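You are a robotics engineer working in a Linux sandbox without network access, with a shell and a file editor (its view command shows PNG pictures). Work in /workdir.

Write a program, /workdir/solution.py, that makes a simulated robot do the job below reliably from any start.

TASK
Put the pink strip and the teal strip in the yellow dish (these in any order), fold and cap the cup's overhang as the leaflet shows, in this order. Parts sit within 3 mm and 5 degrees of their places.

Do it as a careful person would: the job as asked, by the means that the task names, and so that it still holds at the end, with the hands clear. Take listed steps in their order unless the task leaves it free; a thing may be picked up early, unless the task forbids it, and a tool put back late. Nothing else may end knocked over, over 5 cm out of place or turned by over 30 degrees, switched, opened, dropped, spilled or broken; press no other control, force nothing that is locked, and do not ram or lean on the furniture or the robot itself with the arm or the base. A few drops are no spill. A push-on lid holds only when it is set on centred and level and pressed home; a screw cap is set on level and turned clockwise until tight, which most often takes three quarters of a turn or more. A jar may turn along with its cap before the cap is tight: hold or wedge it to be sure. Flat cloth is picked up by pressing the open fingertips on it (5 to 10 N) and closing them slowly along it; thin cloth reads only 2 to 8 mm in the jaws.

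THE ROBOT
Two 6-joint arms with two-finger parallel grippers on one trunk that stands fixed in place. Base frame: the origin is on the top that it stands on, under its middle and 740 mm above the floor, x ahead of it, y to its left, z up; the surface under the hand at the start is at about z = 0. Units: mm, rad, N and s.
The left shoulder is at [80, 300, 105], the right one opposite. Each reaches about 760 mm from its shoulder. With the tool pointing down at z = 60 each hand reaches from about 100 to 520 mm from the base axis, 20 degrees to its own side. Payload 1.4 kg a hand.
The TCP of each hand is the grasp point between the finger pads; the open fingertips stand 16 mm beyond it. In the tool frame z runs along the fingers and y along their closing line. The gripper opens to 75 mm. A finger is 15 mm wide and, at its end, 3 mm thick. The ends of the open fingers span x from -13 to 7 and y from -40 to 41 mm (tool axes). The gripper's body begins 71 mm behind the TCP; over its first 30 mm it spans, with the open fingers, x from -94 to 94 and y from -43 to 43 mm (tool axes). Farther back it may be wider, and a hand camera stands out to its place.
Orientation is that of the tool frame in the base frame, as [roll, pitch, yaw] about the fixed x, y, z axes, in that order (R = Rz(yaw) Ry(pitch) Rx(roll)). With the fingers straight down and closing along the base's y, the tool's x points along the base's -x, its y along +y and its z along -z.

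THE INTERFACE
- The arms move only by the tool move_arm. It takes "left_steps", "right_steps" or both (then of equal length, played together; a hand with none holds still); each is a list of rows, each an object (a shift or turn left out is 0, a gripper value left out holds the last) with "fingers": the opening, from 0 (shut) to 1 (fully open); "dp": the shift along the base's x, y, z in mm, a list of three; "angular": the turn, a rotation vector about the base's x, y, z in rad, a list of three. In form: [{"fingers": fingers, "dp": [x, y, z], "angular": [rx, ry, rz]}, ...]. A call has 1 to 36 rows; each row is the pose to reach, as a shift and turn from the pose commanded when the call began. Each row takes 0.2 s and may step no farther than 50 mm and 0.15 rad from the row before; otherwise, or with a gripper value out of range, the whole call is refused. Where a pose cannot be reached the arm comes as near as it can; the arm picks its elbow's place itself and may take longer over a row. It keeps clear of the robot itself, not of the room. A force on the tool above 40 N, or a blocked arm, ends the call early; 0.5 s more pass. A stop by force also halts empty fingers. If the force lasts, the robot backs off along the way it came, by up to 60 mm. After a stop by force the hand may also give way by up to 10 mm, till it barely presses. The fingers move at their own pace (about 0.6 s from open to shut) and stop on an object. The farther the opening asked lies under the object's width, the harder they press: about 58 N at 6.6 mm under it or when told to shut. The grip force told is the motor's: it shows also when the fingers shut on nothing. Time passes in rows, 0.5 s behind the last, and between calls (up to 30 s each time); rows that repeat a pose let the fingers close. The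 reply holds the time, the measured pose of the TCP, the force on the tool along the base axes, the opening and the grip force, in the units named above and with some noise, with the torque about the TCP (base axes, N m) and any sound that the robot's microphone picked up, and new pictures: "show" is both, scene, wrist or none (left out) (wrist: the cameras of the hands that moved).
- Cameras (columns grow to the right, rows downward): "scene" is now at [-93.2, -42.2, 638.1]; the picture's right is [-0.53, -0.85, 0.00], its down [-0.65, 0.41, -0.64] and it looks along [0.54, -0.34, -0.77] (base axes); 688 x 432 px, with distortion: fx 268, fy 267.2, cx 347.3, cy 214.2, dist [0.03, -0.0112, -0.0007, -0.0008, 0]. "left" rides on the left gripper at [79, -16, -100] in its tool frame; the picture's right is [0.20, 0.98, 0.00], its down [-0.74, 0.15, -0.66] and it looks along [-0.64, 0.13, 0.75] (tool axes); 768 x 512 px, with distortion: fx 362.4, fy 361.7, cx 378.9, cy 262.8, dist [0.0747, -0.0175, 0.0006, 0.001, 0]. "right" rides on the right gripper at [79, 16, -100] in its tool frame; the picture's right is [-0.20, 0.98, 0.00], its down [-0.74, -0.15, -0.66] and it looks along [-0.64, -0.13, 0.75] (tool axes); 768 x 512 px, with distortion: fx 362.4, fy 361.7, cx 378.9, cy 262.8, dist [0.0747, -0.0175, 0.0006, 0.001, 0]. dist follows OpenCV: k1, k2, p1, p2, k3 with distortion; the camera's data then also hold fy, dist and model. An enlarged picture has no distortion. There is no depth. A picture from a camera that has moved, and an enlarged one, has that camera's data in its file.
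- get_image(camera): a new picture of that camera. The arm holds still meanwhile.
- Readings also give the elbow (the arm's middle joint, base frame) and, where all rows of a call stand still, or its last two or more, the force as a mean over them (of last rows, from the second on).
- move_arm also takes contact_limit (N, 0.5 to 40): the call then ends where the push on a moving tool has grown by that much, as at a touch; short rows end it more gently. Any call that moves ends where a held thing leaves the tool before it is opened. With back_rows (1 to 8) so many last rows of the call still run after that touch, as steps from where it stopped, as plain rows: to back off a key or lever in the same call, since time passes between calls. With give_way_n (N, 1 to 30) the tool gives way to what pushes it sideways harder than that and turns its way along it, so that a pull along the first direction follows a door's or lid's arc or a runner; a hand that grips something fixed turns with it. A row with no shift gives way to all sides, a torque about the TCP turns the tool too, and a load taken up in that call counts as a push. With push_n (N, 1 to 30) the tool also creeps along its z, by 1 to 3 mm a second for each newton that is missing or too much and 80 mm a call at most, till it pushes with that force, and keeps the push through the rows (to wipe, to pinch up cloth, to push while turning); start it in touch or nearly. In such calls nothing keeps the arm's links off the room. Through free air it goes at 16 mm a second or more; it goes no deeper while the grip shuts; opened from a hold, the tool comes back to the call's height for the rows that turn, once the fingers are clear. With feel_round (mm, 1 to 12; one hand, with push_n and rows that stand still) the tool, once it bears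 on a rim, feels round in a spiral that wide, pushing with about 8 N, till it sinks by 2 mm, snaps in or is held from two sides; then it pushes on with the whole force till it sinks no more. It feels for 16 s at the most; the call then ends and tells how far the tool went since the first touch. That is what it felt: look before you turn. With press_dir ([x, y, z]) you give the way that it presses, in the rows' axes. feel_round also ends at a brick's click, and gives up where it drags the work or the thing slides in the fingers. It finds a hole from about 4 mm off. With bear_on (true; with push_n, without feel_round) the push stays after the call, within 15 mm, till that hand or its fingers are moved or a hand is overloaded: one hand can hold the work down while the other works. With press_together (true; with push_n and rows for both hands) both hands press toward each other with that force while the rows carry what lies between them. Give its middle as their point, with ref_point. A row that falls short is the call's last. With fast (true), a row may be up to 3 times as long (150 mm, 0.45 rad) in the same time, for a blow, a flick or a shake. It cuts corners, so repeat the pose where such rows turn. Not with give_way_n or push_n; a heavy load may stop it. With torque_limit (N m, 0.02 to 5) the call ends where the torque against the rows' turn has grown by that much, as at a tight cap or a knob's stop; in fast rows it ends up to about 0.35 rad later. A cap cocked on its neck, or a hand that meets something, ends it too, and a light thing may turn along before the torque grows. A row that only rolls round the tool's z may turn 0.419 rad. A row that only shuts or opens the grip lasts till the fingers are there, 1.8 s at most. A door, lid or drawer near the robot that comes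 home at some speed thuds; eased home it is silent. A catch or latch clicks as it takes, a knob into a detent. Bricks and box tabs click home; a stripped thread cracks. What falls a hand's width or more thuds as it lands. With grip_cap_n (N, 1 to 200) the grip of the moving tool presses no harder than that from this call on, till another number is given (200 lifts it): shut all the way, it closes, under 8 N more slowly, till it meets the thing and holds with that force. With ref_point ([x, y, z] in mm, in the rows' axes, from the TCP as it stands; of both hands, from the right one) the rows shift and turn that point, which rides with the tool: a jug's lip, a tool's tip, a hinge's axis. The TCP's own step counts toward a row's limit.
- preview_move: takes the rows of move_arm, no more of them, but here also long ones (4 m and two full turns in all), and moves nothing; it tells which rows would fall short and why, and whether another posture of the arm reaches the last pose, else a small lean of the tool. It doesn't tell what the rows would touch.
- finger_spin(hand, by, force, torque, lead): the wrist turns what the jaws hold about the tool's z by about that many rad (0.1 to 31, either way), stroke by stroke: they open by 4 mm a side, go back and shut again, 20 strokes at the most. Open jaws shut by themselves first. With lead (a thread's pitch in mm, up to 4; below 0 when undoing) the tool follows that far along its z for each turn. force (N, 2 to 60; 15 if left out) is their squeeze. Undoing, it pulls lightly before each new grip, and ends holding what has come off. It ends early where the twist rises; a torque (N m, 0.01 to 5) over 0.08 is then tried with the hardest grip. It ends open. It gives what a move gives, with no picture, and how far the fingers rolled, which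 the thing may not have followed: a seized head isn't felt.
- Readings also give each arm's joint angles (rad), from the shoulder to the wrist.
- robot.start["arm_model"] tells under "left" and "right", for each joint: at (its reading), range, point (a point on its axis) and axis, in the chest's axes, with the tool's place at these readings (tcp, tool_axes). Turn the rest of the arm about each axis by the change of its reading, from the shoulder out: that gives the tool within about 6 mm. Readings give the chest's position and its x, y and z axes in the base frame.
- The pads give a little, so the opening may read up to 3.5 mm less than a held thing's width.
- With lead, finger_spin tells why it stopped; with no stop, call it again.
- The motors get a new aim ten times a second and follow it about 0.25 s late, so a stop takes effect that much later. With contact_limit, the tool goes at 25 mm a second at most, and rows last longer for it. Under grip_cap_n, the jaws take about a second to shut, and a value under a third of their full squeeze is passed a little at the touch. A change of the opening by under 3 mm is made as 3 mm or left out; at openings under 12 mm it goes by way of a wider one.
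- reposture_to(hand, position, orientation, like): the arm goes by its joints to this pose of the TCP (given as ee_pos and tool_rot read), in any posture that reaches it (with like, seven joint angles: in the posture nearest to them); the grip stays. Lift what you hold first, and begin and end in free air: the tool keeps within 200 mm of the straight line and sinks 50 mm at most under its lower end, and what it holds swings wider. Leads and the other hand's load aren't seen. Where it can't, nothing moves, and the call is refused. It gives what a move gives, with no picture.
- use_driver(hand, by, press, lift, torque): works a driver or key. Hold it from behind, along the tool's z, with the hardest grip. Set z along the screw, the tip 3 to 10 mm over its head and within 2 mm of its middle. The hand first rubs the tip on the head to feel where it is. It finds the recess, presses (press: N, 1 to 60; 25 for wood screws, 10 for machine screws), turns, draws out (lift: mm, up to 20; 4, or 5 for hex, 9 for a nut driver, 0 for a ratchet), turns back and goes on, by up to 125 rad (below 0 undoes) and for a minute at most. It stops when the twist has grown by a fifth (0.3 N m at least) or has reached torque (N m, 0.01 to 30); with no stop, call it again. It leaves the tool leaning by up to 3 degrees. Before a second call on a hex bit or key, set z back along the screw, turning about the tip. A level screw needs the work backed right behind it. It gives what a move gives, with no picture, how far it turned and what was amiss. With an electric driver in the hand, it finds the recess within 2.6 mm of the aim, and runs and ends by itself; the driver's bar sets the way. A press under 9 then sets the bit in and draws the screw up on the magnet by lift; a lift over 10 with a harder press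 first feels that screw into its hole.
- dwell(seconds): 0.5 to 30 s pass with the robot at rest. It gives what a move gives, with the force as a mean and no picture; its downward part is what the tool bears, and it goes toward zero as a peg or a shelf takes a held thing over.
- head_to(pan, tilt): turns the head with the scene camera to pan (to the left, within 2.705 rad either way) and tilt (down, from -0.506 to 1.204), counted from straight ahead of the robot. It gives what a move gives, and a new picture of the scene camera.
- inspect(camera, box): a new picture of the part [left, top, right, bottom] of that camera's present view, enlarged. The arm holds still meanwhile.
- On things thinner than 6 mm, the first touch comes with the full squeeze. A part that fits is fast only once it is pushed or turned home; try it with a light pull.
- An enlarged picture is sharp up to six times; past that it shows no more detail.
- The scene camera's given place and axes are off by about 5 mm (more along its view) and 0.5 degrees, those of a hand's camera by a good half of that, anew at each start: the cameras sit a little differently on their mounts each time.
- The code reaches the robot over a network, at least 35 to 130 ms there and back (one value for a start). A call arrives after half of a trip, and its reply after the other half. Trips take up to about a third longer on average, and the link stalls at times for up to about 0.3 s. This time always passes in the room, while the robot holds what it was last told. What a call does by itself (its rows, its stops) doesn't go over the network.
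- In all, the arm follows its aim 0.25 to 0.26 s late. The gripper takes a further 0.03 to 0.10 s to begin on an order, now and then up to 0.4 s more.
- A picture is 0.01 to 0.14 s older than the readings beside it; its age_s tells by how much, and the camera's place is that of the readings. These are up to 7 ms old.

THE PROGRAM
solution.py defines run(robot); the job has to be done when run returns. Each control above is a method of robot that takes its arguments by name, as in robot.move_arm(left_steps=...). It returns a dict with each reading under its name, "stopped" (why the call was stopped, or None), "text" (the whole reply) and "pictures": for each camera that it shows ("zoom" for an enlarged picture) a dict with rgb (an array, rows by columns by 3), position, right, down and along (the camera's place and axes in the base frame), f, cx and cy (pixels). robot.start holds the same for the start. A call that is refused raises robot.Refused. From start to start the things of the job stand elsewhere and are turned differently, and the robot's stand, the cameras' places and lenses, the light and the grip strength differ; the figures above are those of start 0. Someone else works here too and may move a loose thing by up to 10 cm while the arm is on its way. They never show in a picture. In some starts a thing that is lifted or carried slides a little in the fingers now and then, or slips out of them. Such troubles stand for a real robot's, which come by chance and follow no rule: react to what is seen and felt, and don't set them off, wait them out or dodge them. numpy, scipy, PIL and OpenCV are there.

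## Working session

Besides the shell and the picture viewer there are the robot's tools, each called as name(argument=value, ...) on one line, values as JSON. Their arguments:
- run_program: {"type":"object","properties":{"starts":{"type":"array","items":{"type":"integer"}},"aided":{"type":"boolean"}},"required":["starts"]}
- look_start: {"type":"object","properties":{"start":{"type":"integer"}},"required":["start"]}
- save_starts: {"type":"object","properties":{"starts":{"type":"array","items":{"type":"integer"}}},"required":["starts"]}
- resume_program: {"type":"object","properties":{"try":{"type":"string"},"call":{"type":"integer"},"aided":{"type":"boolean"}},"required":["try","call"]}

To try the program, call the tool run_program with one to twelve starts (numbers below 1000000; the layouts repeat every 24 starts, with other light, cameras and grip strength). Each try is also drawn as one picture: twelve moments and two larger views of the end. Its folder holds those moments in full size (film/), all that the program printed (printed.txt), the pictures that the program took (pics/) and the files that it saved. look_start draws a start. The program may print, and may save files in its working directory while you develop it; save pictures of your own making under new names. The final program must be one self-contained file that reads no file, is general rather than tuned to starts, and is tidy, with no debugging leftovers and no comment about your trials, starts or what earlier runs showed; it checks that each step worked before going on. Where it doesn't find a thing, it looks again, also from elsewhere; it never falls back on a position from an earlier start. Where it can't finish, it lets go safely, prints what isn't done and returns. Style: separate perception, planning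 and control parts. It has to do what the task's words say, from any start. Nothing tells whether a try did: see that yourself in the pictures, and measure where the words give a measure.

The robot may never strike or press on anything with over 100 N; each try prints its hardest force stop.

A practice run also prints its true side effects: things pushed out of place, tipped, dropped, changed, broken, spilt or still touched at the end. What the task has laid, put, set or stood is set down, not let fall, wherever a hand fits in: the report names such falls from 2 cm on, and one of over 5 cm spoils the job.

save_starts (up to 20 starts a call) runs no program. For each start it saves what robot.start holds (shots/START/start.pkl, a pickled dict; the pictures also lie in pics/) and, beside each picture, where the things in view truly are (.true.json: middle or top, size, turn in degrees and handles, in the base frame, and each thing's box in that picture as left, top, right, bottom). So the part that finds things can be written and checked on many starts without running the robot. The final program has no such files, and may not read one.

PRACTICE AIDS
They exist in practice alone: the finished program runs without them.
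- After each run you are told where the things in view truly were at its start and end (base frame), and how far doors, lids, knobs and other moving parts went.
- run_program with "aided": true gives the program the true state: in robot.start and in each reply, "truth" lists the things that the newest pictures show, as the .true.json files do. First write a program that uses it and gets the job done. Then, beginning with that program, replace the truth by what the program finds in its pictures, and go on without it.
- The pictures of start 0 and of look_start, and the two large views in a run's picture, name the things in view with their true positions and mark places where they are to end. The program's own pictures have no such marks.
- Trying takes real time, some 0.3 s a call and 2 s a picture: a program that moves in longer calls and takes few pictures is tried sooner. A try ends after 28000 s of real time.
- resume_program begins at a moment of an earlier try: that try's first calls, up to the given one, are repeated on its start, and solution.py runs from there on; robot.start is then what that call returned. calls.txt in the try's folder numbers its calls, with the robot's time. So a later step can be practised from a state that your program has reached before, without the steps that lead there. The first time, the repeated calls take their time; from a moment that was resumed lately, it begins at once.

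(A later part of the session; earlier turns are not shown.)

run_program(starts=[792041,482968,93770,464552,203679,604873,341597,459558,855685,864705,562699,392805])

```text
start 792041: the program ran to its end; ended at 544 s after 222 calls; force stops 0; side effects: none; picture: runs/068_start792041/film.png
truly, at the start (base frame, mm): pink strip middle [214.0, -159.0, 84.0], turned -33.0 degrees; dish top [686.0, -109.0, 12.0], turned 1.0 degrees; teal strip middle [234.0, -135.0, 82.0], turned 161.0 degrees; purple cup peg middle [478.0, -127.0, 91.0], turned -56.0 degrees; slim cup middle [217.0, -146.0, 50.0], turned -116.0 degrees; gold foot cap middle [780.0, -254.0, 13.0], turned 178.0 degrees; fifth vinyl tab middle [292.0, -193.0, 73.0], turned to -4.0 degrees (shut 90.0, open 0.0); fourth vinyl tab middle [300.0, -176.0, 73.0], turned to -4.0 degrees (shut 90.0, open 0.0); leaflet middle [464.0, 115.0, 133.0], turned -2.0 degrees; wooden cup rest middle [222.0, -149.0, 23.0], turned -26.0 degrees; small pine board middle [687.0, -155.0, 4.0], turned 1.0 degrees; yellow dish middle [686.0, -109.0, 23.0], turned 1.0 degrees
truly, at the end (base frame, mm): pink strip middle [690.0, -89.0, 15.0], turned -4.0 degrees; dish top [685.0, -108.0, 12.0], turned 1.0 degrees; teal strip middle [662.0, -111.0, 25.0], turned 139.0 degrees; purple cup peg middle [478.0, -127.0, 91.0], turned -56.0 degrees; slim cup middle [479.0, -127.0, 113.0], turned -66.0 degrees; gold foot cap middle [772.0, -253.0, 14.0], turned 177.0 degrees; fourth vinyl tab middle [459.0, -127.0, 196.0], turned to 90.0 degrees (shut 90.0, open 0.0); third vinyl tab middle [464.0, -113.0, 196.0], turned to 90.0 degrees (shut 90.0, open 0.0); fifth vinyl tab middle [465.0, -141.0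, 196.0], turned to 90.0 degrees (shut 90.0, open 0.0); second vinyl tab middle [478.0, -106.0, 196.0], turned to 90.0 degrees (shut 90.0, open 0.0); sixth vinyl tab middle [479.0, -147.0, 196.0], turned to 90.0 degrees (shut 90.0, open 0.0); first vinyl tab middle [493.0, -112.0, 196.0], turned to 90.0 degrees (shut 90.0, open 0.0); seventh vinyl tab middle [493.0, -141.0, 196.0], turned to 90.0 degrees (shut 90.0, open 0.0); eighth vinyl tab middle [499.0, -126.0, 196.0], turned to 90.0 degrees (shut 90.0, open 0.0); leaflet middle [464.0, 115.0, 133.0], turned -2.0 degrees; wooden cup rest middle [222.0, -149.0, 23.0], turned -26.0 degrees
truly, parts that move: fifth vinyl tab turns from 90 (shut) to 0 (open) degrees: -4 at the start, -4 to 90 on the way, 90 at the end; fourth vinyl tab turns from 90 (shut) to 0 (open) degrees: -4 at the start, -4 to 90 on the way, 90 at the end; third vinyl tab turns from 90 (shut) to 0 (open) degrees: -4 at the start, -4 to 90 on the way, 90 at the end; sixth vinyl tab turns from 90 (shut) to 0 (open) degrees: -4 at the start, -4 to 90 on the way, 90 at the end; seventh vinyl tab turns from 90 (shut) to 0 (open) degrees: -4 at the start, -4 to 90 on the way, 90 at the end; second vinyl tab turns from 90 (shut) to 0 (open) degrees: -4 at the start, -4 to 90 on the way, 90 at the end; first vinyl tab turns from 90 (shut) to 0 (open) degrees: -4 at the start, -4 to 90 on the way, 90 at the end; eighth vinyl tab turns from 90 (shut) to 0 (open) degrees: -4 at the start, -4 to 90 on the way, 90 at the end
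Stopped: the cap could not be put in its place. Not done: the cap onto the cup.

start 482968: the program ran to its end; ended at 401 s after 170 calls; force stops 0; side effects: none; picture: runs/068_start482968/film.png
truly, at the start (base frame, mm): pink strip middle [232.0, -188.0, 84.0], turned -3.0 degrees; dish top [697.0, -123.0, 12.0], turned -9.0 degrees; purple cup peg middle [470.0, -139.0, 91.0], turned 24.0 degrees; slim cup middle [228.0, -175.0, 50.0], turned -86.0 degrees; gold foot cap middle [755.0, -263.0, 14.0], turned -9.0 degrees; sixth vinyl tab middle [317.0, -192.0, 60.0], turned to -4.0 degrees (shut 90.0, open 0.0); leaflet middle [428.0, 138.0, 133.0], turned 10.0 degrees; wooden cup rest middle [234.0, -175.0, 23.0], turned 4.0 degrees; small pine board middle [690.0, -168.0, 4.0], turned -9.0 degrees; yellow dish middle [697.0, -123.0, 23.0], turned -9.0 degrees
truly, at the end (base frame, mm): pink strip middle [695.0, -128.0, 15.0], turned -39.0 degrees; dish top [697.0, -123.0, 12.0], turned -9.0 degrees; teal strip middle [677.0, -119.0, 25.0], turned 128.0 degrees; purple cup peg middle [470.0, -139.0, 91.0], turned 24.0 degrees; slim cup middle [470.0, -138.0, 113.0], turned -66.0 degrees; gold foot cap middle [470.0, -138.0, 195.0], turned 11.0 degrees; leaflet middle [428.0, 138.0, 133.0], turned 10.0 degrees; wooden cup rest middle [234.0, -175.0, 23.0], turned 4.0 degrees
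truly, parts that move: sixth vinyl tab turns from 90 (shut) to 0 (open) degrees: -4 at the start, -4 to 90 on the way, 90 at the end; fifth vinyl tab turns from 90 (shut) to 0 (open) degrees: -4 at the start, -4 to 90 on the way, 90 at the end; fourth vinyl tab turns from 90 (shut) to 0 (open) degrees: -4 at the start, -4 to 90 on the way, 90 at the end; third vinyl tab turns from 90 (shut) to 0 (open) degrees: -4 at the start, -4 to 90 on the way, 90 at the end; seventh vinyl tab turns from 90 (shut) to 0 (open) degrees: -4 at the start, -4 to 90 on the way, 90 at the end; second vinyl tab turns from 90 (shut) to 0 (open) degrees: -4 at the start, -4 to 90 on the way, 90 at the end; first vinyl tab turns from 90 (shut) to 0 (open) degrees: -4 at the start, -4 to 90 on the way, 90 at the end; eighth vinyl tab turns from 90 (shut) to 0 (open) degrees: -4 at the start, -4 to 90 on the way, 90 at the end

start 93770: the program ran to its end; ended at 358 s after 153 calls; force stops 0; side effects: none; picture: runs/068_start93770/film.png
truly, at the start (base frame, mm): pink strip middle [249.0, -175.0, 84.0], turned -3.0 degrees; dish top [677.0, -150.0, 12.0], turned -6.0 degrees; teal strip middle [255.0, -143.0, 82.0], turned -170.0 degrees; purple cup peg middle [456.0, -167.0, 91.0], turned -72.0 degrees; slim cup middle [246.0, -162.0, 50.0], turned -86.0 degrees; gold foot cap middle [592.0, -289.0, 14.0], turned -179.0 degrees; sixth vinyl tab middle [335.0, -179.0, 60.0], turned to -4.0 degrees (shut 90.0, open 0.0); leaflet middle [410.0, 157.0, 133.0], turned 15.0 degrees; fifth vinyl tab middle [334.0, -166.0, 73.0], turned to -4.0 degrees (shut 90.0, open 0.0); seventh vinyl tab middle [335.0, -179.0, 41.0], turned to -4.0 degrees (shut 90.0,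 open 0.0); wooden cup rest middle [251.0, -161.0, 23.0], turned 4.0 degrees; small pine board middle [672.0, -195.0, 4.0], turned -6.0 degrees; yellow dish middle [677.0, -150.0, 23.0], turned -6.0 degrees
truly, at the end (base frame, mm): pink strip middle [686.0, -131.0, 15.0], turned -5.0 degrees; dish top [677.0, -150.0, 12.0], turned -6.0 degrees; teal strip middle [662.0, -149.0, 25.0], turned 30.0 degrees; purple cup peg middle [456.0, -167.0, 91.0], turned -72.0 degrees; slim cup middle [457.0, -167.0, 113.0], turned -72.0 degrees; gold foot cap middle [457.0, -167.0, 195.0], turned -169.0 degrees; leaflet middle [410.0, 157.0, 133.0], turned 15.0 degrees; wooden cup rest middle [251.0, -161.0, 23.0], turned 4.0 degrees
truly, parts that move: sixth vinyl tab turns from 90 (shut) to 0 (open) degrees: -4 at the start, -4 to 90 on the way, 90 at the end; fifth vinyl tab turns from 90 (shut) to 0 (open) degrees: -4 at the start, -4 to 90 on the way, 90 at the end; seventh vinyl tab turns from 90 (shut) to 0 (open) degrees: -4 at the start, -4 to 90 on the way, 90 at the end; fourth vinyl tab turns from 90 (shut) to 0 (open) degrees: -4 at the start, -4 to 90 on the way, 90 at the end; third vinyl tab turns from 90 (shut) to 0 (open) degrees: -4 at the start, -4 to 90 on the way, 90 at the end; eighth vinyl tab turns from 90 (shut) to 0 (open) degrees: -4 at the start, -4 to 90 on the way, 90 at the end; second vinyl tab turns from 90 (shut) to 0 (open) degrees: -4 at the start, -4 to 90 on the way, 90 at the end; first vinyl tab turns from 90 (shut) to 0 (open) degrees: -4 at the start, -4 to 90 on the way, 90 at the end

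start 464552: the program ran to its end; ended at 398 s after 165 calls; force stops 0; side effects: none; picture: runs/068_start464552/film.png
truly, at the start (base frame, mm): pink strip middle [291.0, -223.0, 84.0], turned 8.0 degrees; dish top [773.0, -134.0, 12.0], turned -2.0 degrees; teal strip middle [290.0, -191.0, 82.0], turned -159.0 degrees; purple cup peg middle [526.0, -152.0, 91.0], turned -42.0 degrees; slim cup middle [285.0, -211.0, 50.0], turned -75.0 degrees; gold foot cap middle [804.0, -261.0, 14.0], turned -18.0 degrees; sixth vinyl tab middle [376.0, -211.0, 60.0], turned to -4.0 degrees (shut 90.0, open 0.0); fifth vinyl tab middle [372.0, -198.0, 73.0], turned to -4.0 degrees (shut 90.0, open 0.0); seventh vinyl tab middle [376.0, -211.0, 41.0], turned to -4.0 degrees (shut 90.0, open 0.0); fourth vinyl tab middle [367.0, -179.0, 73.0], turned to -4.0 degrees (shut 90.0, open 0.0); third vinyl tab middle [364.0, -166.0, 60.0], turned to -4.0 degrees (shut 90.0, open 0.0); leaflet middle [437.0, 141.0, 133.0], turned -3.0 degrees; wooden cup rest middle [290.0, -209.0, 23.0], turned 15.0 degrees; small pine board middle [771.0, -180.0, 4.0], turned -2.0 degrees; yellow dish middle [773.0, -134.0, 23.0], turned -2.0 degrees
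truly, at the end (base frame, mm): pink strip middle [752.0, -130.0, 23.0], turned 49.0 degrees; dish top [773.0, -134.0, 12.0], turned -2.0 degrees; teal strip middle [747.0, -133.0, 18.0], turned -50.0 degrees; purple cup peg middle [523.0, -78.0, 91.0], turned -40.0 degrees; slim cup middle [524.0, -78.0, 113.0], turned -63.0 degrees; gold foot cap middle [523.0, -78.0, 196.0], turned 1.0 degrees; leaflet middle [437.0, 141.0, 133.0], turned -3.0 degrees; wooden cup rest middle [290.0, -209.0, 23.0], turned 15.0 degrees
truly, parts that move: sixth vinyl tab turns from 90 (shut) to 0 (open) degrees: -4 at the start, -4 to 90 on the way, 90 at the end; fifth vinyl tab turns from 90 (shut) to 0 (open) degrees: -4 at the start, -4 to 90 on the way, 90 at the end; seventh vinyl tab turns from 90 (shut) to 0 (open) degrees: -4 at the start, -4 to 90 on the way, 90 at the end; fourth vinyl tab turns from 90 (shut) to 0 (open) degrees: -4 at the start, -4 to 90 on the way, 90 at the end; third vinyl tab turns from 90 (shut) to 0 (open) degrees: -4 at the start, -4 to 90 on the way, 90 at the end; second vinyl tab turns from 90 (shut) to 0 (open) degrees: -4 at the start, -4 to 90 on the way, 90 at the end; first vinyl tab turns from 90 (shut) to 0 (open) degrees: -4 at the start, -4 to 90 on the way, 90 at the end; eighth vinyl tab turns from 90 (shut) to 0 (open) degrees: -4 at the start, -4 to 90 on the way, 90 at the end

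start 203679: the program ran to its end; ended at 385 s after 154 calls; force stops 0; side effects: none; picture: runs/068_start203679/film.png
truly, at the start (base frame, mm): pink strip middle [250.0, -209.0, 84.0], turned -42.0 degrees; teal strip middle [275.0, -188.0, 82.0], turned 151.0 degrees; purple cup peg middle [481.0, -155.0, 91.0], turned -150.0 degrees; slim cup middle [256.0, -197.0, 50.0], turned -125.0 degrees; gold foot cap middle [633.0, -270.0, 13.0], turned 82.0 degrees; fourth vinyl tab middle [333.0, -240.0, 73.0], turned to -4.0 degrees (shut 90.0, open 0.0); fifth vinyl tab middle [322.0, -256.0, 73.0], turned to -4.0 degrees (shut 90.0, open 0.0); sixth vinyl tab middle [314.0, -267.0, 60.0], turned to -4.0 degrees (shut 90.0, open 0.0); leaflet middle [428.0, 162.0, 133.0], turned 10.0 degrees; wooden cup rest middle [260.0, -200.0, 23.0], turned -35.0 degrees; small pine board middle [722.0, -160.0, 4.0], turned -10.0 degrees; yellow dish middle [730.0, -114.0, 23.0], turned -10.0 degrees
truly, at the end (base frame, mm): pink strip middle [726.0, -126.0, 15.0], turned -46.0 degrees; dish top [730.0, -114.0, 12.0], turned -10.0 degrees; teal strip middle [710.0, -107.0, 25.0], turned 127.0 degrees; purple cup peg middle [481.0, -155.0, 91.0], turned -150.0 degrees; slim cup middle [481.0, -154.0, 113.0], turned -71.0 degrees; gold foot cap middle [481.0, -154.0, 195.0], turned 80.0 degrees; leaflet middle [428.0, 162.0, 133.0], turned 10.0 degrees; wooden cup rest middle [260.0, -200.0, 23.0], turned -35.0 degrees
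truly, parts that move: fourth vinyl tab turns from 90 (shut) to 0 (open) degrees: -4 at the start, -4 to 90 on the way, 90 at the end; fifth vinyl tab turns from 90 (shut) to 0 (open) degrees: -4 at the start, -4 to 90 on the way, 90 at the end; sixth vinyl tab turns from 90 (shut) to 0 (open) degrees: -4 at the start, -4 to 90 on the way, 90 at the end; third vinyl tab turns from 90 (shut) to 0 (open) degrees: -4 at the start, -4 to 90 on the way, 90 at the end; seventh vinyl tab turns from 90 (shut) to 0 (open) degrees: -4 at the start, -4 to 90 on the way, 90 at the end; eighth vinyl tab turns from 90 (shut) to 0 (open) degrees: -4 at the start, -4 to 90 on the way, 90 at the end; second vinyl tab turns from 90 (shut) to 0 (open) degrees: -4 at the start, -4 to 90 on the way, 90 at the end; first vinyl tab turns from 90 (shut) to 0 (open) degrees: -4 at the start, -4 to 90 on the way, 90 at the end

start 604873: the program ran to its end; ended at 386 s after 156 calls; force stops 0; side effects: none; picture: runs/068_start604873/film.png
truly, at the start (base frame, mm): pink strip middle [212.0, -198.0, 84.0], turned -10.0 degrees; dish top [656.0, -134.0, 12.0], turned 23.0 degrees; teal strip middle [222.0, -167.0, 82.0], turned -176.0 degrees; purple cup peg middle [455.0, -161.0, 91.0], turned -88.0 degrees; slim cup middle [210.0, -185.0, 50.0], turned -93.0 degrees; gold foot cap middle [709.0, -284.0, 14.0], turned 63.0 degrees; fifth vinyl tab middle [298.0, -199.0, 73.0], turned to -4.0 degrees (shut 90.0, open 0.0); fourth vinyl tab middle [299.0, -180.0, 73.0], turned to -4.0 degrees (shut 90.0, open 0.0); eighth vinyl tab middle [298.0, -199.0, 27.0], turned to -4.0 degrees (shut 90.0, open 0.0); leaflet middle [504.0, 175.0, 133.0], turned 8.0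 degrees; first vinyl tab middle [299.0, -180.0, 27.0], turned to -4.0 degrees (shut 90.0, open 0.0); wooden cup rest middle [216.0, -185.0, 23.0], turned -3.0 degrees; yellow dish middle [656.0, -134.0, 23.0], turned 23.0 degrees; small pine board middle [685.0, -170.0, 4.0], turned 7.0 degrees
truly, at the end (base frame, mm): pink strip middle [666.0, -137.0, 15.0], turned -17.0 degrees; dish top [656.0, -134.0, 12.0], turned 23.0 degrees; teal strip middle [656.0, -134.0, 27.0], turned 50.0 degrees; purple cup peg middle [455.0, -161.0, 91.0], turned -88.0 degrees; slim cup middle [456.0, -161.0, 113.0], turned -72.0 degrees; gold foot cap middle [456.0, -161.0, 196.0], turned 80.0 degrees; leaflet middle [504.0, 175.0, 133.0], turned 8.0 degrees; wooden cup rest middle [216.0, -186.0, 23.0], turned -3.0 degrees
truly, parts that move: fifth vinyl tab turns from 90 (shut) to 0 (open) degrees: -4 at the start, -4 to 90 on the way, 90 at the end; fourth vinyl tab turns from 90 (shut) to 0 (open) degrees: -4 at the start, -4 to 90 on the way, 90 at the end; eighth vinyl tab turns from 90 (shut) to 0 (open) degrees: -4 at the start, -4 to 90 on the way, 90 at the end; first vinyl tab turns from 90 (shut) to 0 (open) degrees: -4 at the start, -4 to 90 on the way, 90 at the end; third vinyl tab turns from 90 (shut) to 0 (open) degrees: -4 at the start, -4 to 90 on the way, 90 at the end; sixth vinyl tab turns from 90 (shut) to 0 (open) degrees: -4 at the start, -4 to 90 on the way, 90 at the end; seventh vinyl tab turns from 90 (shut) to 0 (open) degrees: -4 at the start, -4 to 90 on the way, 90 at the end; second vinyl tab turns from 90 (shut) to 0 (open) degrees: -4 at the start, -4 to 90 on the way, 90 at the end

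start 341597: the program ran to its end; ended at 346 s after 148 calls; force stops 0; side effects: none; picture: runs/068_start341597/film.png
truly, at the start (base frame, mm): pink strip middle [298.0, -219.0, 84.0], turned -16.0 degrees; dish top [741.0, -153.0, 12.0], turned -26.0 degrees; teal strip middle [311.0, -190.0, 82.0], turned 178.0 degrees; purple cup peg middle [492.0, -62.0, 91.0], turned -92.0 degrees; slim cup middle [298.0, -206.0, 50.0], turned -99.0 degrees; gold foot cap middle [615.0, -261.0, 14.0], turned 116.0 degrees; fifth vinyl tab middle [383.0, -229.0, 73.0], turned to -4.0 degrees (shut 90.0, open 0.0); sixth vinyl tab middle [381.0, -243.0, 60.0], turned to -4.0 degrees (shut 90.0, open 0.0); fourth vinyl tab middle [386.0, -210.0, 73.0], turned to -4.0 degrees (shut 90.0, open 0.0); seventh vinyl tab middle [381.0, -243.0, 41.0], turned to -4.0 degrees (shut 90.0, open 0.0); third vinyl tab middle [388.0, -197.0, 60.0], turned to -4.0 degrees (shut 90.0, open 0.0); wooden cup rest middle [303.0, -207.0, 23.0], turned -9.0 degrees; leaflet middle [442.0, 121.0, 133.0], turned 0.0 degrees; small pine board middle [721.0, -195.0, 4.0], turned -26.0 degrees; yellow dish middle [741.0, -153.0, 23.0], turned -26.0 degrees
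truly, at the end (base frame, mm): dish top [741.0, -153.0, 12.0], turned -26.0 degrees; teal strip middle [720.0, -145.0, 26.0], turned 113.0 degrees; purple cup peg middle [492.0, -62.0, 91.0], turned -92.0 degrees; slim cup middle [492.0, -61.0, 113.0], turned -62.0 degrees; gold foot cap middle [492.0, -61.0, 196.0], turned 141.0 degrees; leaflet middle [442.0, 121.0, 133.0], turned 0.0 degrees; wooden cup rest middle [303.0, -207.0, 23.0], turned -9.0 degrees
truly, parts that move: fifth vinyl tab turns from 90 (shut) to 0 (open) degrees: -4 at the start, -4 to 90 on the way, 90 at the end; sixth vinyl tab turns from 90 (shut) to 0 (open) degrees: -4 at the start, -4 to 90 on the way, 90 at the end; fourth vinyl tab turns from 90 (shut) to 0 (open) degrees: -4 at the start, -4 to 90 on the way, 90 at the end; seventh vinyl tab turns from 90 (shut) to 0 (open) degrees: -4 at the start, -4 to 90 on the way, 90 at the end; third vinyl tab turns from 90 (shut) to 0 (open) degrees: -4 at the start, -4 to 90 on the way, 90 at the end; second vinyl tab turns from 90 (shut) to 0 (open) degrees: -4 at the start, -4 to 90 on the way, 90 at the end; eighth vinyl tab turns from 90 (shut) to 0 (open) degrees: -4 at the start, -4 to 90 on the way, 90 at the end; first vinyl tab turns from 90 (shut) to 0 (open) degrees: -4 at the start, -4 to 90 on the way, 90 at the end

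start 459558: the program ran to its end; ended at 352 s after 154 calls; force stops 0; side effects: none; picture: runs/068_start459558/film.png
truly, at the start (base frame, mm): pink strip middle [226.0, -161.0, 84.0], turned -17.0 degrees; dish top [700.0, -131.0, 12.0], turned 4.0 degrees; teal strip middle [239.0, -132.0, 82.0], turned 176.0 degrees; purple cup peg middle [490.0, -149.0, 91.0], turned -178.0 degrees; slim cup middle [226.0, -148.0, 50.0], turned -101.0 degrees; gold foot cap middle [640.0, -290.0, 14.0], turned -32.0 degrees; fifth vinyl tab middle [310.0, -174.0, 73.0], turned to -4.0 degrees (shut 90.0, open 0.0); fourth vinyl tab middle [314.0, -155.0, 73.0], turned to -4.0 degrees (shut 90.0, open 0.0); wooden cup rest middle [231.0, -149.0, 23.0], turned -11.0 degrees; leaflet middle [537.0, 171.0, 133.0], turned -19.0 degrees; small pine board middle [703.0, -176.0, 4.0], turned 4.0 degrees; yellow dish middle [700.0, -131.0, 23.0], turned 4.0 degrees
truly, at the end (base frame, mm): pink strip middle [706.0, -134.0, 15.0], turned -31.0 degrees; teal strip middle [684.0, -132.0, 26.0], turned 40.0 degrees; purple cup peg middle [490.0, -149.0, 91.0], turned -178.0 degrees; slim cup middle [491.0, -149.0, 113.0], turned -70.0 degrees; gold foot cap middle [491.0, -149.0, 195.0], turned -15.0 degrees; leaflet middle [537.0, 171.0, 133.0], turned -19.0 degrees; wooden cup rest middle [231.0, -149.0, 23.0], turned -11.0 degrees
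truly, parts that move: fifth vinyl tab turns from 90 (shut) to 0 (open) degrees: -4 at the start, -4 to 90 on the way, 90 at the end; fourth vinyl tab turns from 90 (shut) to 0 (open) degrees: -4 at the start, -4 to 90 on the way, 90 at the end; sixth vinyl tab turns from 90 (shut) to 0 (open) degrees: -4 at the start, -4 to 90 on the way, 90 at the end; third vinyl tab turns from 90 (shut) to 0 (open) degrees: -4 at the start, -4 to 90 on the way, 90 at the end; seventh vinyl tab turns from 90 (shut) to 0 (open) degrees: -4 at the start, -4 to 90 on the way, 90 at the end; eighth vinyl tab turns from 90 (shut) to 0 (open) degrees: -4 at the start, -4 to 90 on the way, 90 at the end; second vinyl tab turns from 90 (shut) to 0 (open) degrees: -4 at the start, -4 to 90 on the way, 90 at the end; first vinyl tab turns from 90 (shut) to 0 (open) degrees: -4 at the start, -4 to 90 on the way, 90 at the end

start 855685: the program ran to its end; ended at 423 s after 175 calls; force stops 0; side effects: none; picture: runs/068_start855685/film.png
truly, at the start (base frame, mm): pink strip middle [249.0, -161.0, 84.0], turned -13.0 degrees; dish top [722.0, -145.0, 12.0], turned -4.0 degrees; teal strip middle [260.0, -131.0, 82.0], turned -180.0 degrees; purple cup peg middle [488.0, -66.0, 91.0], turned 22.0 degrees; slim cup middle [248.0, -148.0, 50.0], turned -96.0 degrees; gold foot cap middle [764.0, -277.0, 14.0], turned 22.0 degrees; fifth vinyl tab middle [334.0, -167.0, 73.0], turned to -4.0 degrees (shut 90.0, open 0.0); fourth vinyl tab middle [336.0, -147.0, 73.0], turned to -4.0 degrees (shut 90.0, open 0.0); eighth vinyl tab middle [334.0, -167.0, 27.0], turned to -4.0 degrees (shut 90.0, open 0.0); first vinyl tab middle [336.0, -147.0, 27.0], turned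 to -4.0 degrees (shut 90.0, open 0.0); wooden cup rest middle [253.0, -148.0, 23.0], turned -6.0 degrees; leaflet middle [585.0, 150.0, 133.0], turned -4.0 degrees; small pine board middle [719.0, -191.0, 4.0], turned -4.0 degrees; yellow dish middle [722.0, -145.0, 23.0], turned -4.0 degrees
truly, at the end (base frame, mm): pink strip middle [721.0, -156.0, 15.0], turned -39.0 degrees; dish top [722.0, -145.0, 12.0], turned -4.0 degrees; teal strip middle [696.0, -132.0, 26.0], turned 129.0 degrees; purple cup peg middle [488.0, -66.0, 91.0], turned 22.0 degrees; slim cup middle [489.0, -66.0, 113.0], turned -68.0 degrees; gold foot cap middle [489.0, -66.0, 195.0], turned 49.0 degrees; leaflet middle [585.0, 150.0, 133.0], turned -4.0 degrees; wooden cup rest middle [253.0, -148.0, 23.0], turned -6.0 degrees
truly, parts that move: fifth vinyl tab turns from 90 (shut) to 0 (open) degrees: -4 at the start, -4 to 90 on the way, 90 at the end; fourth vinyl tab turns from 90 (shut) to 0 (open) degrees: -4 at the start, -4.1 to 90 on the way, 90 at the end; eighth vinyl tab turns from 90 (shut) to 0 (open) degrees: -4 at the start, -4 to 90 on the way, 90 at the end; first vinyl tab turns from 90 (shut) to 0 (open) degrees: -4 at the start, -4 to 90 on the way, 90 at the end; sixth vinyl tab turns from 90 (shut) to 0 (open) degrees: -4 at the start, -4 to 90 on the way, 90 at the end; third vinyl tab turns from 90 (shut) to 0 (open) degrees: -4 at the start, -4 to 90 on the way, 90 at the end; seventh vinyl tab turns from 90 (shut) to 0 (open) degrees: -4 at the start, -4 to 90 on the way, 90 at the end; second vinyl tab turns from 90 (shut) to 0 (open) degrees: -4 at the start, -4 to 90 on the way, 90 at the end

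start 864705: the program ran to its end; ended at 423 s after 169 calls; force stops 0; side effects: none; picture: runs/068_start864705/film.png
truly, at the start (base frame, mm): pink strip middle [217.0, -169.0, 84.0], turned -8.0 degrees; dish top [742.0, -128.0, 12.0], turned -5.0 degrees; teal strip middle [226.0, -138.0, 82.0], turned -175.0 degrees; purple cup peg middle [477.0, -128.0, 91.0], turned -64.0 degrees; slim cup middle [215.0, -156.0, 50.0], turned -91.0 degrees; gold foot cap middle [804.0, -291.0, 14.0], turned -38.0 degrees; sixth vinyl tab middle [302.0, -181.0, 60.0], turned to -4.0 degrees (shut 90.0, open 0.0); fifth vinyl tab middle [302.0, -167.0, 73.0], turned to -4.0 degrees (shut 90.0, open 0.0); fourth vinyl tab middle [303.0, -148.0, 73.0], turned to -4.0 degrees (shut 90.0, open 0.0); first vinyl tab middle [303.0, -148.0, 27.0], turned to -4.0 degrees (shut 90.0, open 0.0); leaflet middle [530.0, 131.0, 133.0], turned -1.0 degrees; wooden cup rest middle [220.0, -156.0, 23.0], turned -1.0 degrees; small pine board middle [738.0, -174.0, 4.0], turned -5.0 degrees; yellow dish middle [742.0, -128.0, 23.0], turned -5.0 degrees
truly, at the end (base frame, mm): pink strip middle [727.0, -148.0, 15.0], turned -29.0 degrees; dish top [742.0, -128.0, 12.0], turned -5.0 degrees; teal strip middle [711.0, -128.0, 29.0], turned 125.0 degrees; purple cup peg middle [477.0, -128.0, 91.0], turned -64.0 degrees; slim cup middle [478.0, -128.0, 113.0], turned -64.0 degrees; gold foot cap middle [478.0, -128.0, 195.0], turned -38.0 degrees; leaflet middle [530.0, 131.0, 133.0], turned -1.0 degrees; wooden cup rest middle [220.0, -156.0, 23.0], turned -2.0 degrees
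truly, parts that move: sixth vinyl tab turns from 90 (shut) to 0 (open) degrees: -4 at the start, -4 to 90 on the way, 90 at the end; fifth vinyl tab turns from 90 (shut) to 0 (open) degrees: -4 at the start, -4 to 90 on the way, 90 at the end; fourth vinyl tab turns from 90 (shut) to 0 (open) degrees: -4 at the start, -4 to 90 on the way, 90 at the end; first vinyl tab turns from 90 (shut) to 0 (open) degrees: -4 at the start, -4 to 90 on the way, 90 at the end; third vinyl tab turns from 90 (shut) to 0 (open) degrees: -4 at the start, -4 to 90 on the way, 90 at the end; seventh vinyl tab turns from 90 (shut) to 0 (open) degrees: -4 at the start, -4 to 90 on the way, 90 at the end; second vinyl tab turns from 90 (shut) to 0 (open) degrees: -4 at the start, -4 to 90 on the way, 90 at the end; eighth vinyl tab turns from 90 (shut) to 0 (open) degrees: -4 at the start, -4 to 90 on the way, 90 at the end

start 562699: the program ran to its end; ended at 414 s after 167 calls; force stops 0; side effects: none; picture: runs/068_start562699/film.png
truly, at the start (base frame, mm): pink strip middle [267.0, -177.0, 84.0], turned -4.0 degrees; dish top [721.0, -108.0, 12.0], turned -14.0 degrees; teal strip middle [273.0, -145.0, 82.0], turned -171.0 degrees; purple cup peg middle [478.0, -124.0, 91.0], turned 175.0 degrees; slim cup middle [264.0, -164.0, 50.0], turned -87.0 degrees; gold foot cap middle [746.0, -239.0, 14.0], turned 7.0 degrees; sixth vinyl tab middle [352.0, -183.0, 60.0], turned to -4.0 degrees (shut 90.0, open 0.0); fifth vinyl tab middle [352.0, -169.0, 73.0], turned to -4.0 degrees (shut 90.0, open 0.0); leaflet middle [444.0, 157.0, 133.0], turned 16.0 degrees; fourth vinyl tab middle [351.0, -150.0, 73.0], turned to -4.0 degrees (shut 90.0, open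 0.0); eighth vinyl tab middle [352.0, -169.0, 27.0], turned to -4.0 degrees (shut 90.0, open 0.0); first vinyl tab middle [351.0, -150.0, 27.0], turned to -4.0 degrees (shut 90.0, open 0.0); wooden cup rest middle [269.0, -164.0, 23.0], turned 3.0 degrees; small pine board middle [710.0, -152.0, 4.0], turned -14.0 degrees; yellow dish middle [721.0, -108.0, 23.0], turned -14.0 degrees
truly, at the end (base frame, mm): pink strip middle [718.0, -124.0, 15.0], turned -45.0 degrees; dish top [721.0, -108.0, 12.0], turned -14.0 degrees; teal strip middle [699.0, -99.0, 26.0], turned 125.0 degrees; purple cup peg middle [478.0, -124.0, 91.0], turned 175.0 degrees; slim cup middle [479.0, -124.0, 113.0], turned -70.0 degrees; gold foot cap middle [479.0, -124.0, 196.0], turned 21.0 degrees; leaflet middle [444.0, 157.0, 133.0], turned 16.0 degrees; wooden cup rest middle [269.0, -163.0, 23.0], turned 3.0 degrees
truly, parts that move: sixth vinyl tab turns from 90 (shut) to 0 (open) degrees: -4 at the start, -4 to 90 on the way, 90 at the end; fifth vinyl tab turns from 90 (shut) to 0 (open) degrees: -4 at the start, -4 to 90 on the way, 90 at the end; fourth vinyl tab turns from 90 (shut) to 0 (open) degrees: -4 at the start, -4 to 90 on the way, 90 at the end; eighth vinyl tab turns from 90 (shut) to 0 (open) degrees: -4 at the start, -4 to 90 on the way, 90 at the end; first vinyl tab turns from 90 (shut) to 0 (open) degrees: -4 at the start, -4 to 90 on the way, 90 at the end; third vinyl tab turns from 90 (shut) to 0 (open) degrees: -4 at the start, -4 to 90 on the way, 90 at the end; seventh vinyl tab turns from 90 (shut) to 0 (open) degrees: -4 at the start, -4 to 90 on the way, 90 at the end; second vinyl tab turns from 90 (shut) to 0 (open) degrees: -4 at the start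, -4 to 90 on the way, 90 at the end

start 392805: the program ran to its end; ended at 378 s after 154 calls; force stops 0; side effects: none; picture: runs/068_start392805/film.png
truly, at the start (base frame, mm): dish top [788.0, -142.0, 12.0], turned -28.0 degrees; purple cup peg middle [518.0, -70.0, 91.0], turned -21.0 degrees; slim cup middle [264.0, -197.0, 50.0], turned -127.0 degrees; gold foot cap middle [684.0, -246.0, 14.0], turned 158.0 degrees; fourth vinyl tab middle [340.0, -242.0, 73.0], turned to -4.0 degrees (shut 90.0, open 0.0); fifth vinyl tab middle [328.0, -257.0, 73.0], turned to -4.0 degrees (shut 90.0, open 0.0); third vinyl tab middle [348.0, -231.0, 60.0], turned to -4.0 degrees (shut 90.0, open 0.0); second vinyl tab middle [348.0, -231.0, 41.0], turned to -4.0 degrees (shut 90.0, open 0.0); leaflet middle [480.0, 143.0, 133.0], turned 5.0 degrees; wooden cup rest middle [268.0, -200.0, 23.0], turned -37.0 degrees; small pine board middle [766.0, -183.0, 4.0], turned -28.0 degrees; yellow dish middle [788.0, -142.0, 23.0], turned -28.0 degrees
truly, at the end (base frame, mm): pink strip middle [763.0, -171.0, 15.0], turned -37.0 degrees; dish top [788.0, -142.0, 12.0], turned -28.0 degrees; teal strip middle [765.0, -125.0, 26.0], turned 102.0 degrees; purple cup peg middle [518.0, -70.0, 91.0], turned -21.0 degrees; slim cup middle [518.0, -71.0, 113.0], turned -63.0 degrees; gold foot cap middle [518.0, -71.0, 195.0], turned 179.0 degrees; leaflet middle [480.0, 143.0, 133.0], turned 5.0 degrees; wooden cup rest middle [268.0, -200.0, 23.0], turned -37.0 degrees
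truly, parts that move: fourth vinyl tab turns from 90 (shut) to 0 (open) degrees: -4 at the start, -4 to 90 on the way, 90 at the end; fifth vinyl tab turns from 90 (shut) to 0 (open) degrees: -4 at the start, -4 to 90 on the way, 90 at the end; third vinyl tab turns from 90 (shut) to 0 (open) degrees: -4 at the start, -4 to 90 on the way, 90 at the end; second vinyl tab turns from 90 (shut) to 0 (open) degrees: -4 at the start, -4 to 90 on the way, 90 at the end; sixth vinyl tab turns from 90 (shut) to 0 (open) degrees: -4 at the start, -4 to 90 on the way, 90 at the end; seventh vinyl tab turns from 90 (shut) to 0 (open) degrees: -4 at the start, -4 to 90 on the way, 90 at the end; eighth vinyl tab turns from 90 (shut) to 0 (open) degrees: -4 at the start, -4 to 90 on the way, 90 at the end; first vinyl tab turns from 90 (shut) to 0 (open) degrees: -4 at the start, -4 to 90 on the way, 90 at the end
```

View /workdir/runs/068_start792041/film.png

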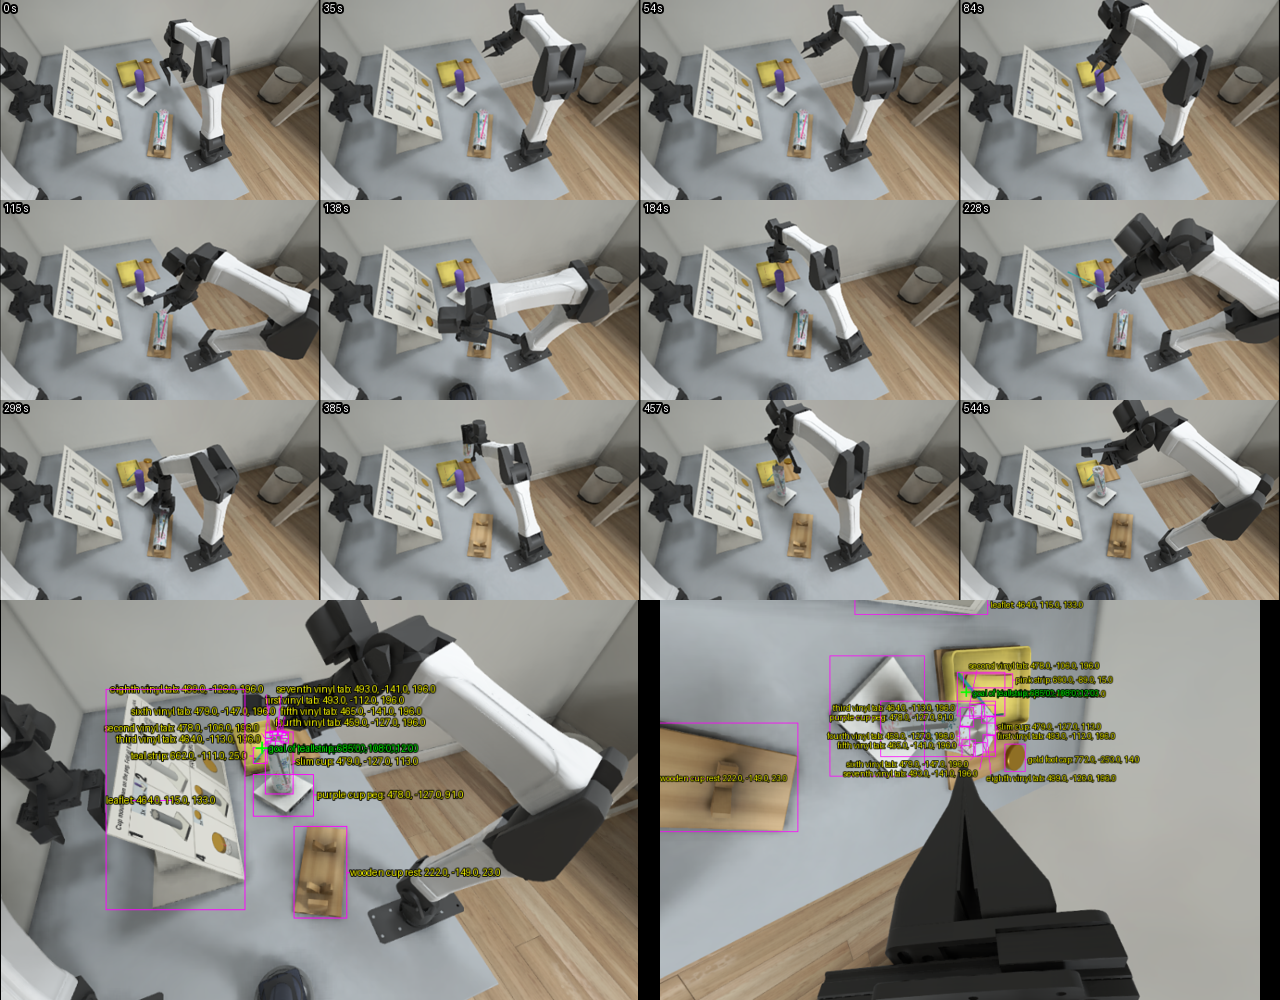

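```bash
cd /workdir && cat dev/pics.py; ls runs/068_start792041/pics | grep -c png; cut -c1-150 runs/068_start792041/calls.txt | sed -n 60,225p
```

```text
"""pics.py RUN cols k k k ... : sheet of a final-build run's pictures (index among the right pictures)"""
import sys,glob,cv2,numpy as np
run=sys.argv[1]; cols=int(sys.argv[2]); fs=sorted(glob.glob(f'/workdir/runs/*{run}/pics/*_right.png'))
ims=[]
for k in sys.argv[3:]:
    im=cv2.imread(fs[int(k)]); cv2.putText(im,f'{k}:{fs[int(k)].split("/")[-1][:3]}',(5,40),0,1.3,(0,0,255),3); w=1280//cols; ims.append(cv2.resize(im,(w,w*2//3),interpolation=cv2.INTER_AREA))
while len(ims)%cols: ims.append(ims[0]*0)
cv2.imwrite('/workdir/view/s.png',np.vstack([np.hstack(ims[i:i+cols]) for i in range(0,len(ims),cols)])); print(len(fs))
87
60 138.1 s get_image
61 141.4 s move_arm
62 141.5 s get_image
63 144.2 s move_arm
64 145.2 s move_arm
65 145.3 s get_image
66 148.3 s move_arm
67 149.9 s move_arm
68 149.9 s get_image
69 153.8 s move_arm
70 160.1 s move_arm
71 160.1 s get_image
72 165.8 s move_arm
73 165.9 s get_image
74 173.9 s move_arm
75 173.9 s get_image
76 175.3 s move_arm
77 177.6 s move_arm
78 179.1 s move_arm
79 181.1 s move_arm
80 183.8 s move_arm
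81 183.9 s get_image
82 186.6 s move_arm
83 191.2 s move_arm
84 191.2 s get_image
85 198.3 s move_arm
86 198.4 s get_image
87 205.5 s move_arm
88 205.6 s get_image
89 207.9 s move_arm
90 208.0 s get_image
91 211.0 s move_arm
92 211.1 s get_image
93 213.3 s move_arm
94 213.4 s get_image
95 215.7 s move_arm
96 217.3 s move_arm
97 217.4 s get_image
98 220.9 s move_arm
99 227.6 s move_arm
100 227.7 s get_image
101 235.2 s move_arm
102 235.3 s get_image
103 245.6 s move_arm
104 245.6 s get_image
105 247.2 s move_arm
106 249.4 s move_arm
107 251.0 s move_arm
108 252.9 s move_arm
109 260.8 s move_arm
110 260.9 s get_image
111 264.8 s move_arm
112 264.9 s get_image
113 267.8 s move_arm
114 272.9 s move_arm
115 272.9 s get_image
116 281.2 s move_arm
117 281.3 s get_image
118 287.1 s move_arm
119 287.1 s get_image
120 289.1 s move_arm
121 289.2 s get_image
122 292.0 s move_arm
123 292.1 s get_image
124 294.9 s move_arm
125 295.9 s move_arm
126 295.9 s get_image
127 298.3 s move_arm
128 300.1 s move_arm
129 300.1 s get_image
130 304.2 s move_arm
131 312.9 s move_arm
132 313.7 s move_arm
133 313.8 s get_image
134 320.3 s move_arm
135 320.3 s get_image
136 327.1 s move_arm
137 328.1 s move_arm
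138 329.1 s move_arm
139 336.9 s move_arm
140 337.7 s move_arm
141 343.4 s move_arm
142 343.5 s get_image
143 350.8 s move_arm
144 351.8 s move_arm
145 352.8 s move_arm
146 353.7 s move_arm
147 354.7 s move_arm
148 362.5 s move_arm
149 368.2 s move_arm
150 368.3 s get_image
151 375.6 s move_arm
152 376.6 s move_arm
153 377.6 s move_arm
154 385.1 s move_arm
155 390.8 s move_arm
156 390.9 s get_image
157 398.4 s move_arm
158 399.4 s move_arm
159 400.4 s move_arm
160 408.2 s move_arm
161 409.0 s move_arm
162 414.1 s move_arm
163 414.2 s get_image
164 420.1 s move_arm
165 420.2 s get_image
166 422.1 s move_arm
167 430.3 s move_arm
168 430.4 s get_image
169 432.5 s move_arm
170 434.5 s move_arm
171 434.6 s get_image
172 440.5 s move_arm
173 441.9 s move_arm
174 442.0 s get_image
175 449.1 s move_arm
176 450.6 s move_arm
177 450.7 s get_image
178 457.3 s move_arm
179 458.9 s move_arm
180 459.0 s get_image
181 465.4 s move_arm
182 467.0 s move_arm
183 467.0 s get_image
184 473.9 s move_arm
185 475.7 s move_arm
186 475.8 s get_image
187 482.5 s move_arm
188 484.1 s move_arm
189 484.1 s get_image
190 490.2 s move_arm
191 491.8 s move_arm
192 491.9 s get_image
193 498.5 s move_arm
194 500.1 s move_arm
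195 500.2 s get_image
196 506.8 s move_arm
197 514.3 s move_arm
198 514.4 s get_image
199 516.3 s move_arm
200 516.4 s get_image
201 518.5 s move_arm
202 518.5 s get_image
203 520.6 s move_arm
204 520.7 s get_image
205 522.8 s move_arm
206 522.8 s get_image
207 524.9 s move_arm
208 525.0 s get_image
209 527.0 s move_arm
210 527.1 s get_image
211 529.0 s move_arm
212 529.1 s get_image
213 531.1 s move_arm
214 531.2 s get_image
215 533.3 s move_arm
216 533.3 s get_image
217 535.2 s move_arm
218 535.3 s get_image
219 537.4 s move_arm
220 537.4 s get_image
221 543.4 s move_arm
222 543.5 s get_image
```

```bash
cd /workdir && ls runs/068_start792041/pics | grep right.png | awk '{printf "%d:%s ", NR-1, $0}' | sed 's/_right.png//g'; echo; ls runs/068_start792041/film; cat exp/all.py; cat mk.sh; cat build.sh
```

```text
0:000 1:004 2:008 3:011 4:014 5:016 6:019 7:022 8:025 9:027 10:030 11:032 12:035 13:037 14:040 15:042 16:045 17:047 18:050 19:053 20:055 21:058 22:060 23:063 24:065 25:070 26:073 27:075 28:078 29:080 30:083 31:087 32:091 33:093 34:096 35:103 36:106 37:109 38:111 39:113 40:116 41:118 42:121 43:125 44:127 45:130 46:137 47:139 48:142 49:145 50:147 51:149 52:151 53:154 54:158 55:162 56:165 57:173 58:182 59:189 60:197 61:199 62:203 63:206 64:209 65:212 66:216 67:219 68:222 69:226 70:229 71:232 72:236 73:238 74:240 75:242 76:244 77:246 78:248 79:250 80:252 81:254 82:256 83:258 84:261 
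00_0s.png
01_35s.png
02_54s.png
03_84s.png
04_115s.png
05_138s.png
06_184s.png
07_228s.png
08_298s.png
09_385s.png
10_457s.png
11_544s.png
@guarded
def run(robot):
    job = begin(robot, STATE); first = globals().get('FIRST', 0)
    steps = [job.survey, *[lambda n=n: job.move(n, job.pick_strip, job.put_strip) for n in STRIPS], lambda: job.move("cup", job.pick_cup, job.put_cup), job.fold_tabs, lambda: job.move("cap", job.pick_cap, job.put_cap)]
    try:
        for s in steps[first:]: s()
    finally: job.withdraw()
    say('DONE'); print('done')
#!/bin/bash
# mk.sh STATEGLOB FIRST : resume build of exp/all.py
cd /workdir; f=$(ls runs/$1 | sort -t_ -k5 -n | head -n 1); echo $f; ./build.sh exp/all.py $f; echo "FIRST = $2" >> solution.py
#!/bin/bash
# usage: build.sh [exp/x.py [runs/NNN_startS/state_TAG.pkl]]   (no argument: the final program)
cd /workdir
if [ -z "$1" ]; then cat src/*.py > solution.py; else cat src/*.py dev/hooks.py $1 > solution.py
python3 - "$2" >> solution.py <<'PY'
import sys,base64,zlib,pickle
if sys.argv[1]:
    b=open(sys.argv[1],'rb').read(); print('STATE =',base64.b64encode(zlib.compress(b))); print('resume at call',pickle.loads(b)['n'],file=sys.stderr)
else: print('STATE = None')
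PY
fi
python3 -m py_compile solution.py
```

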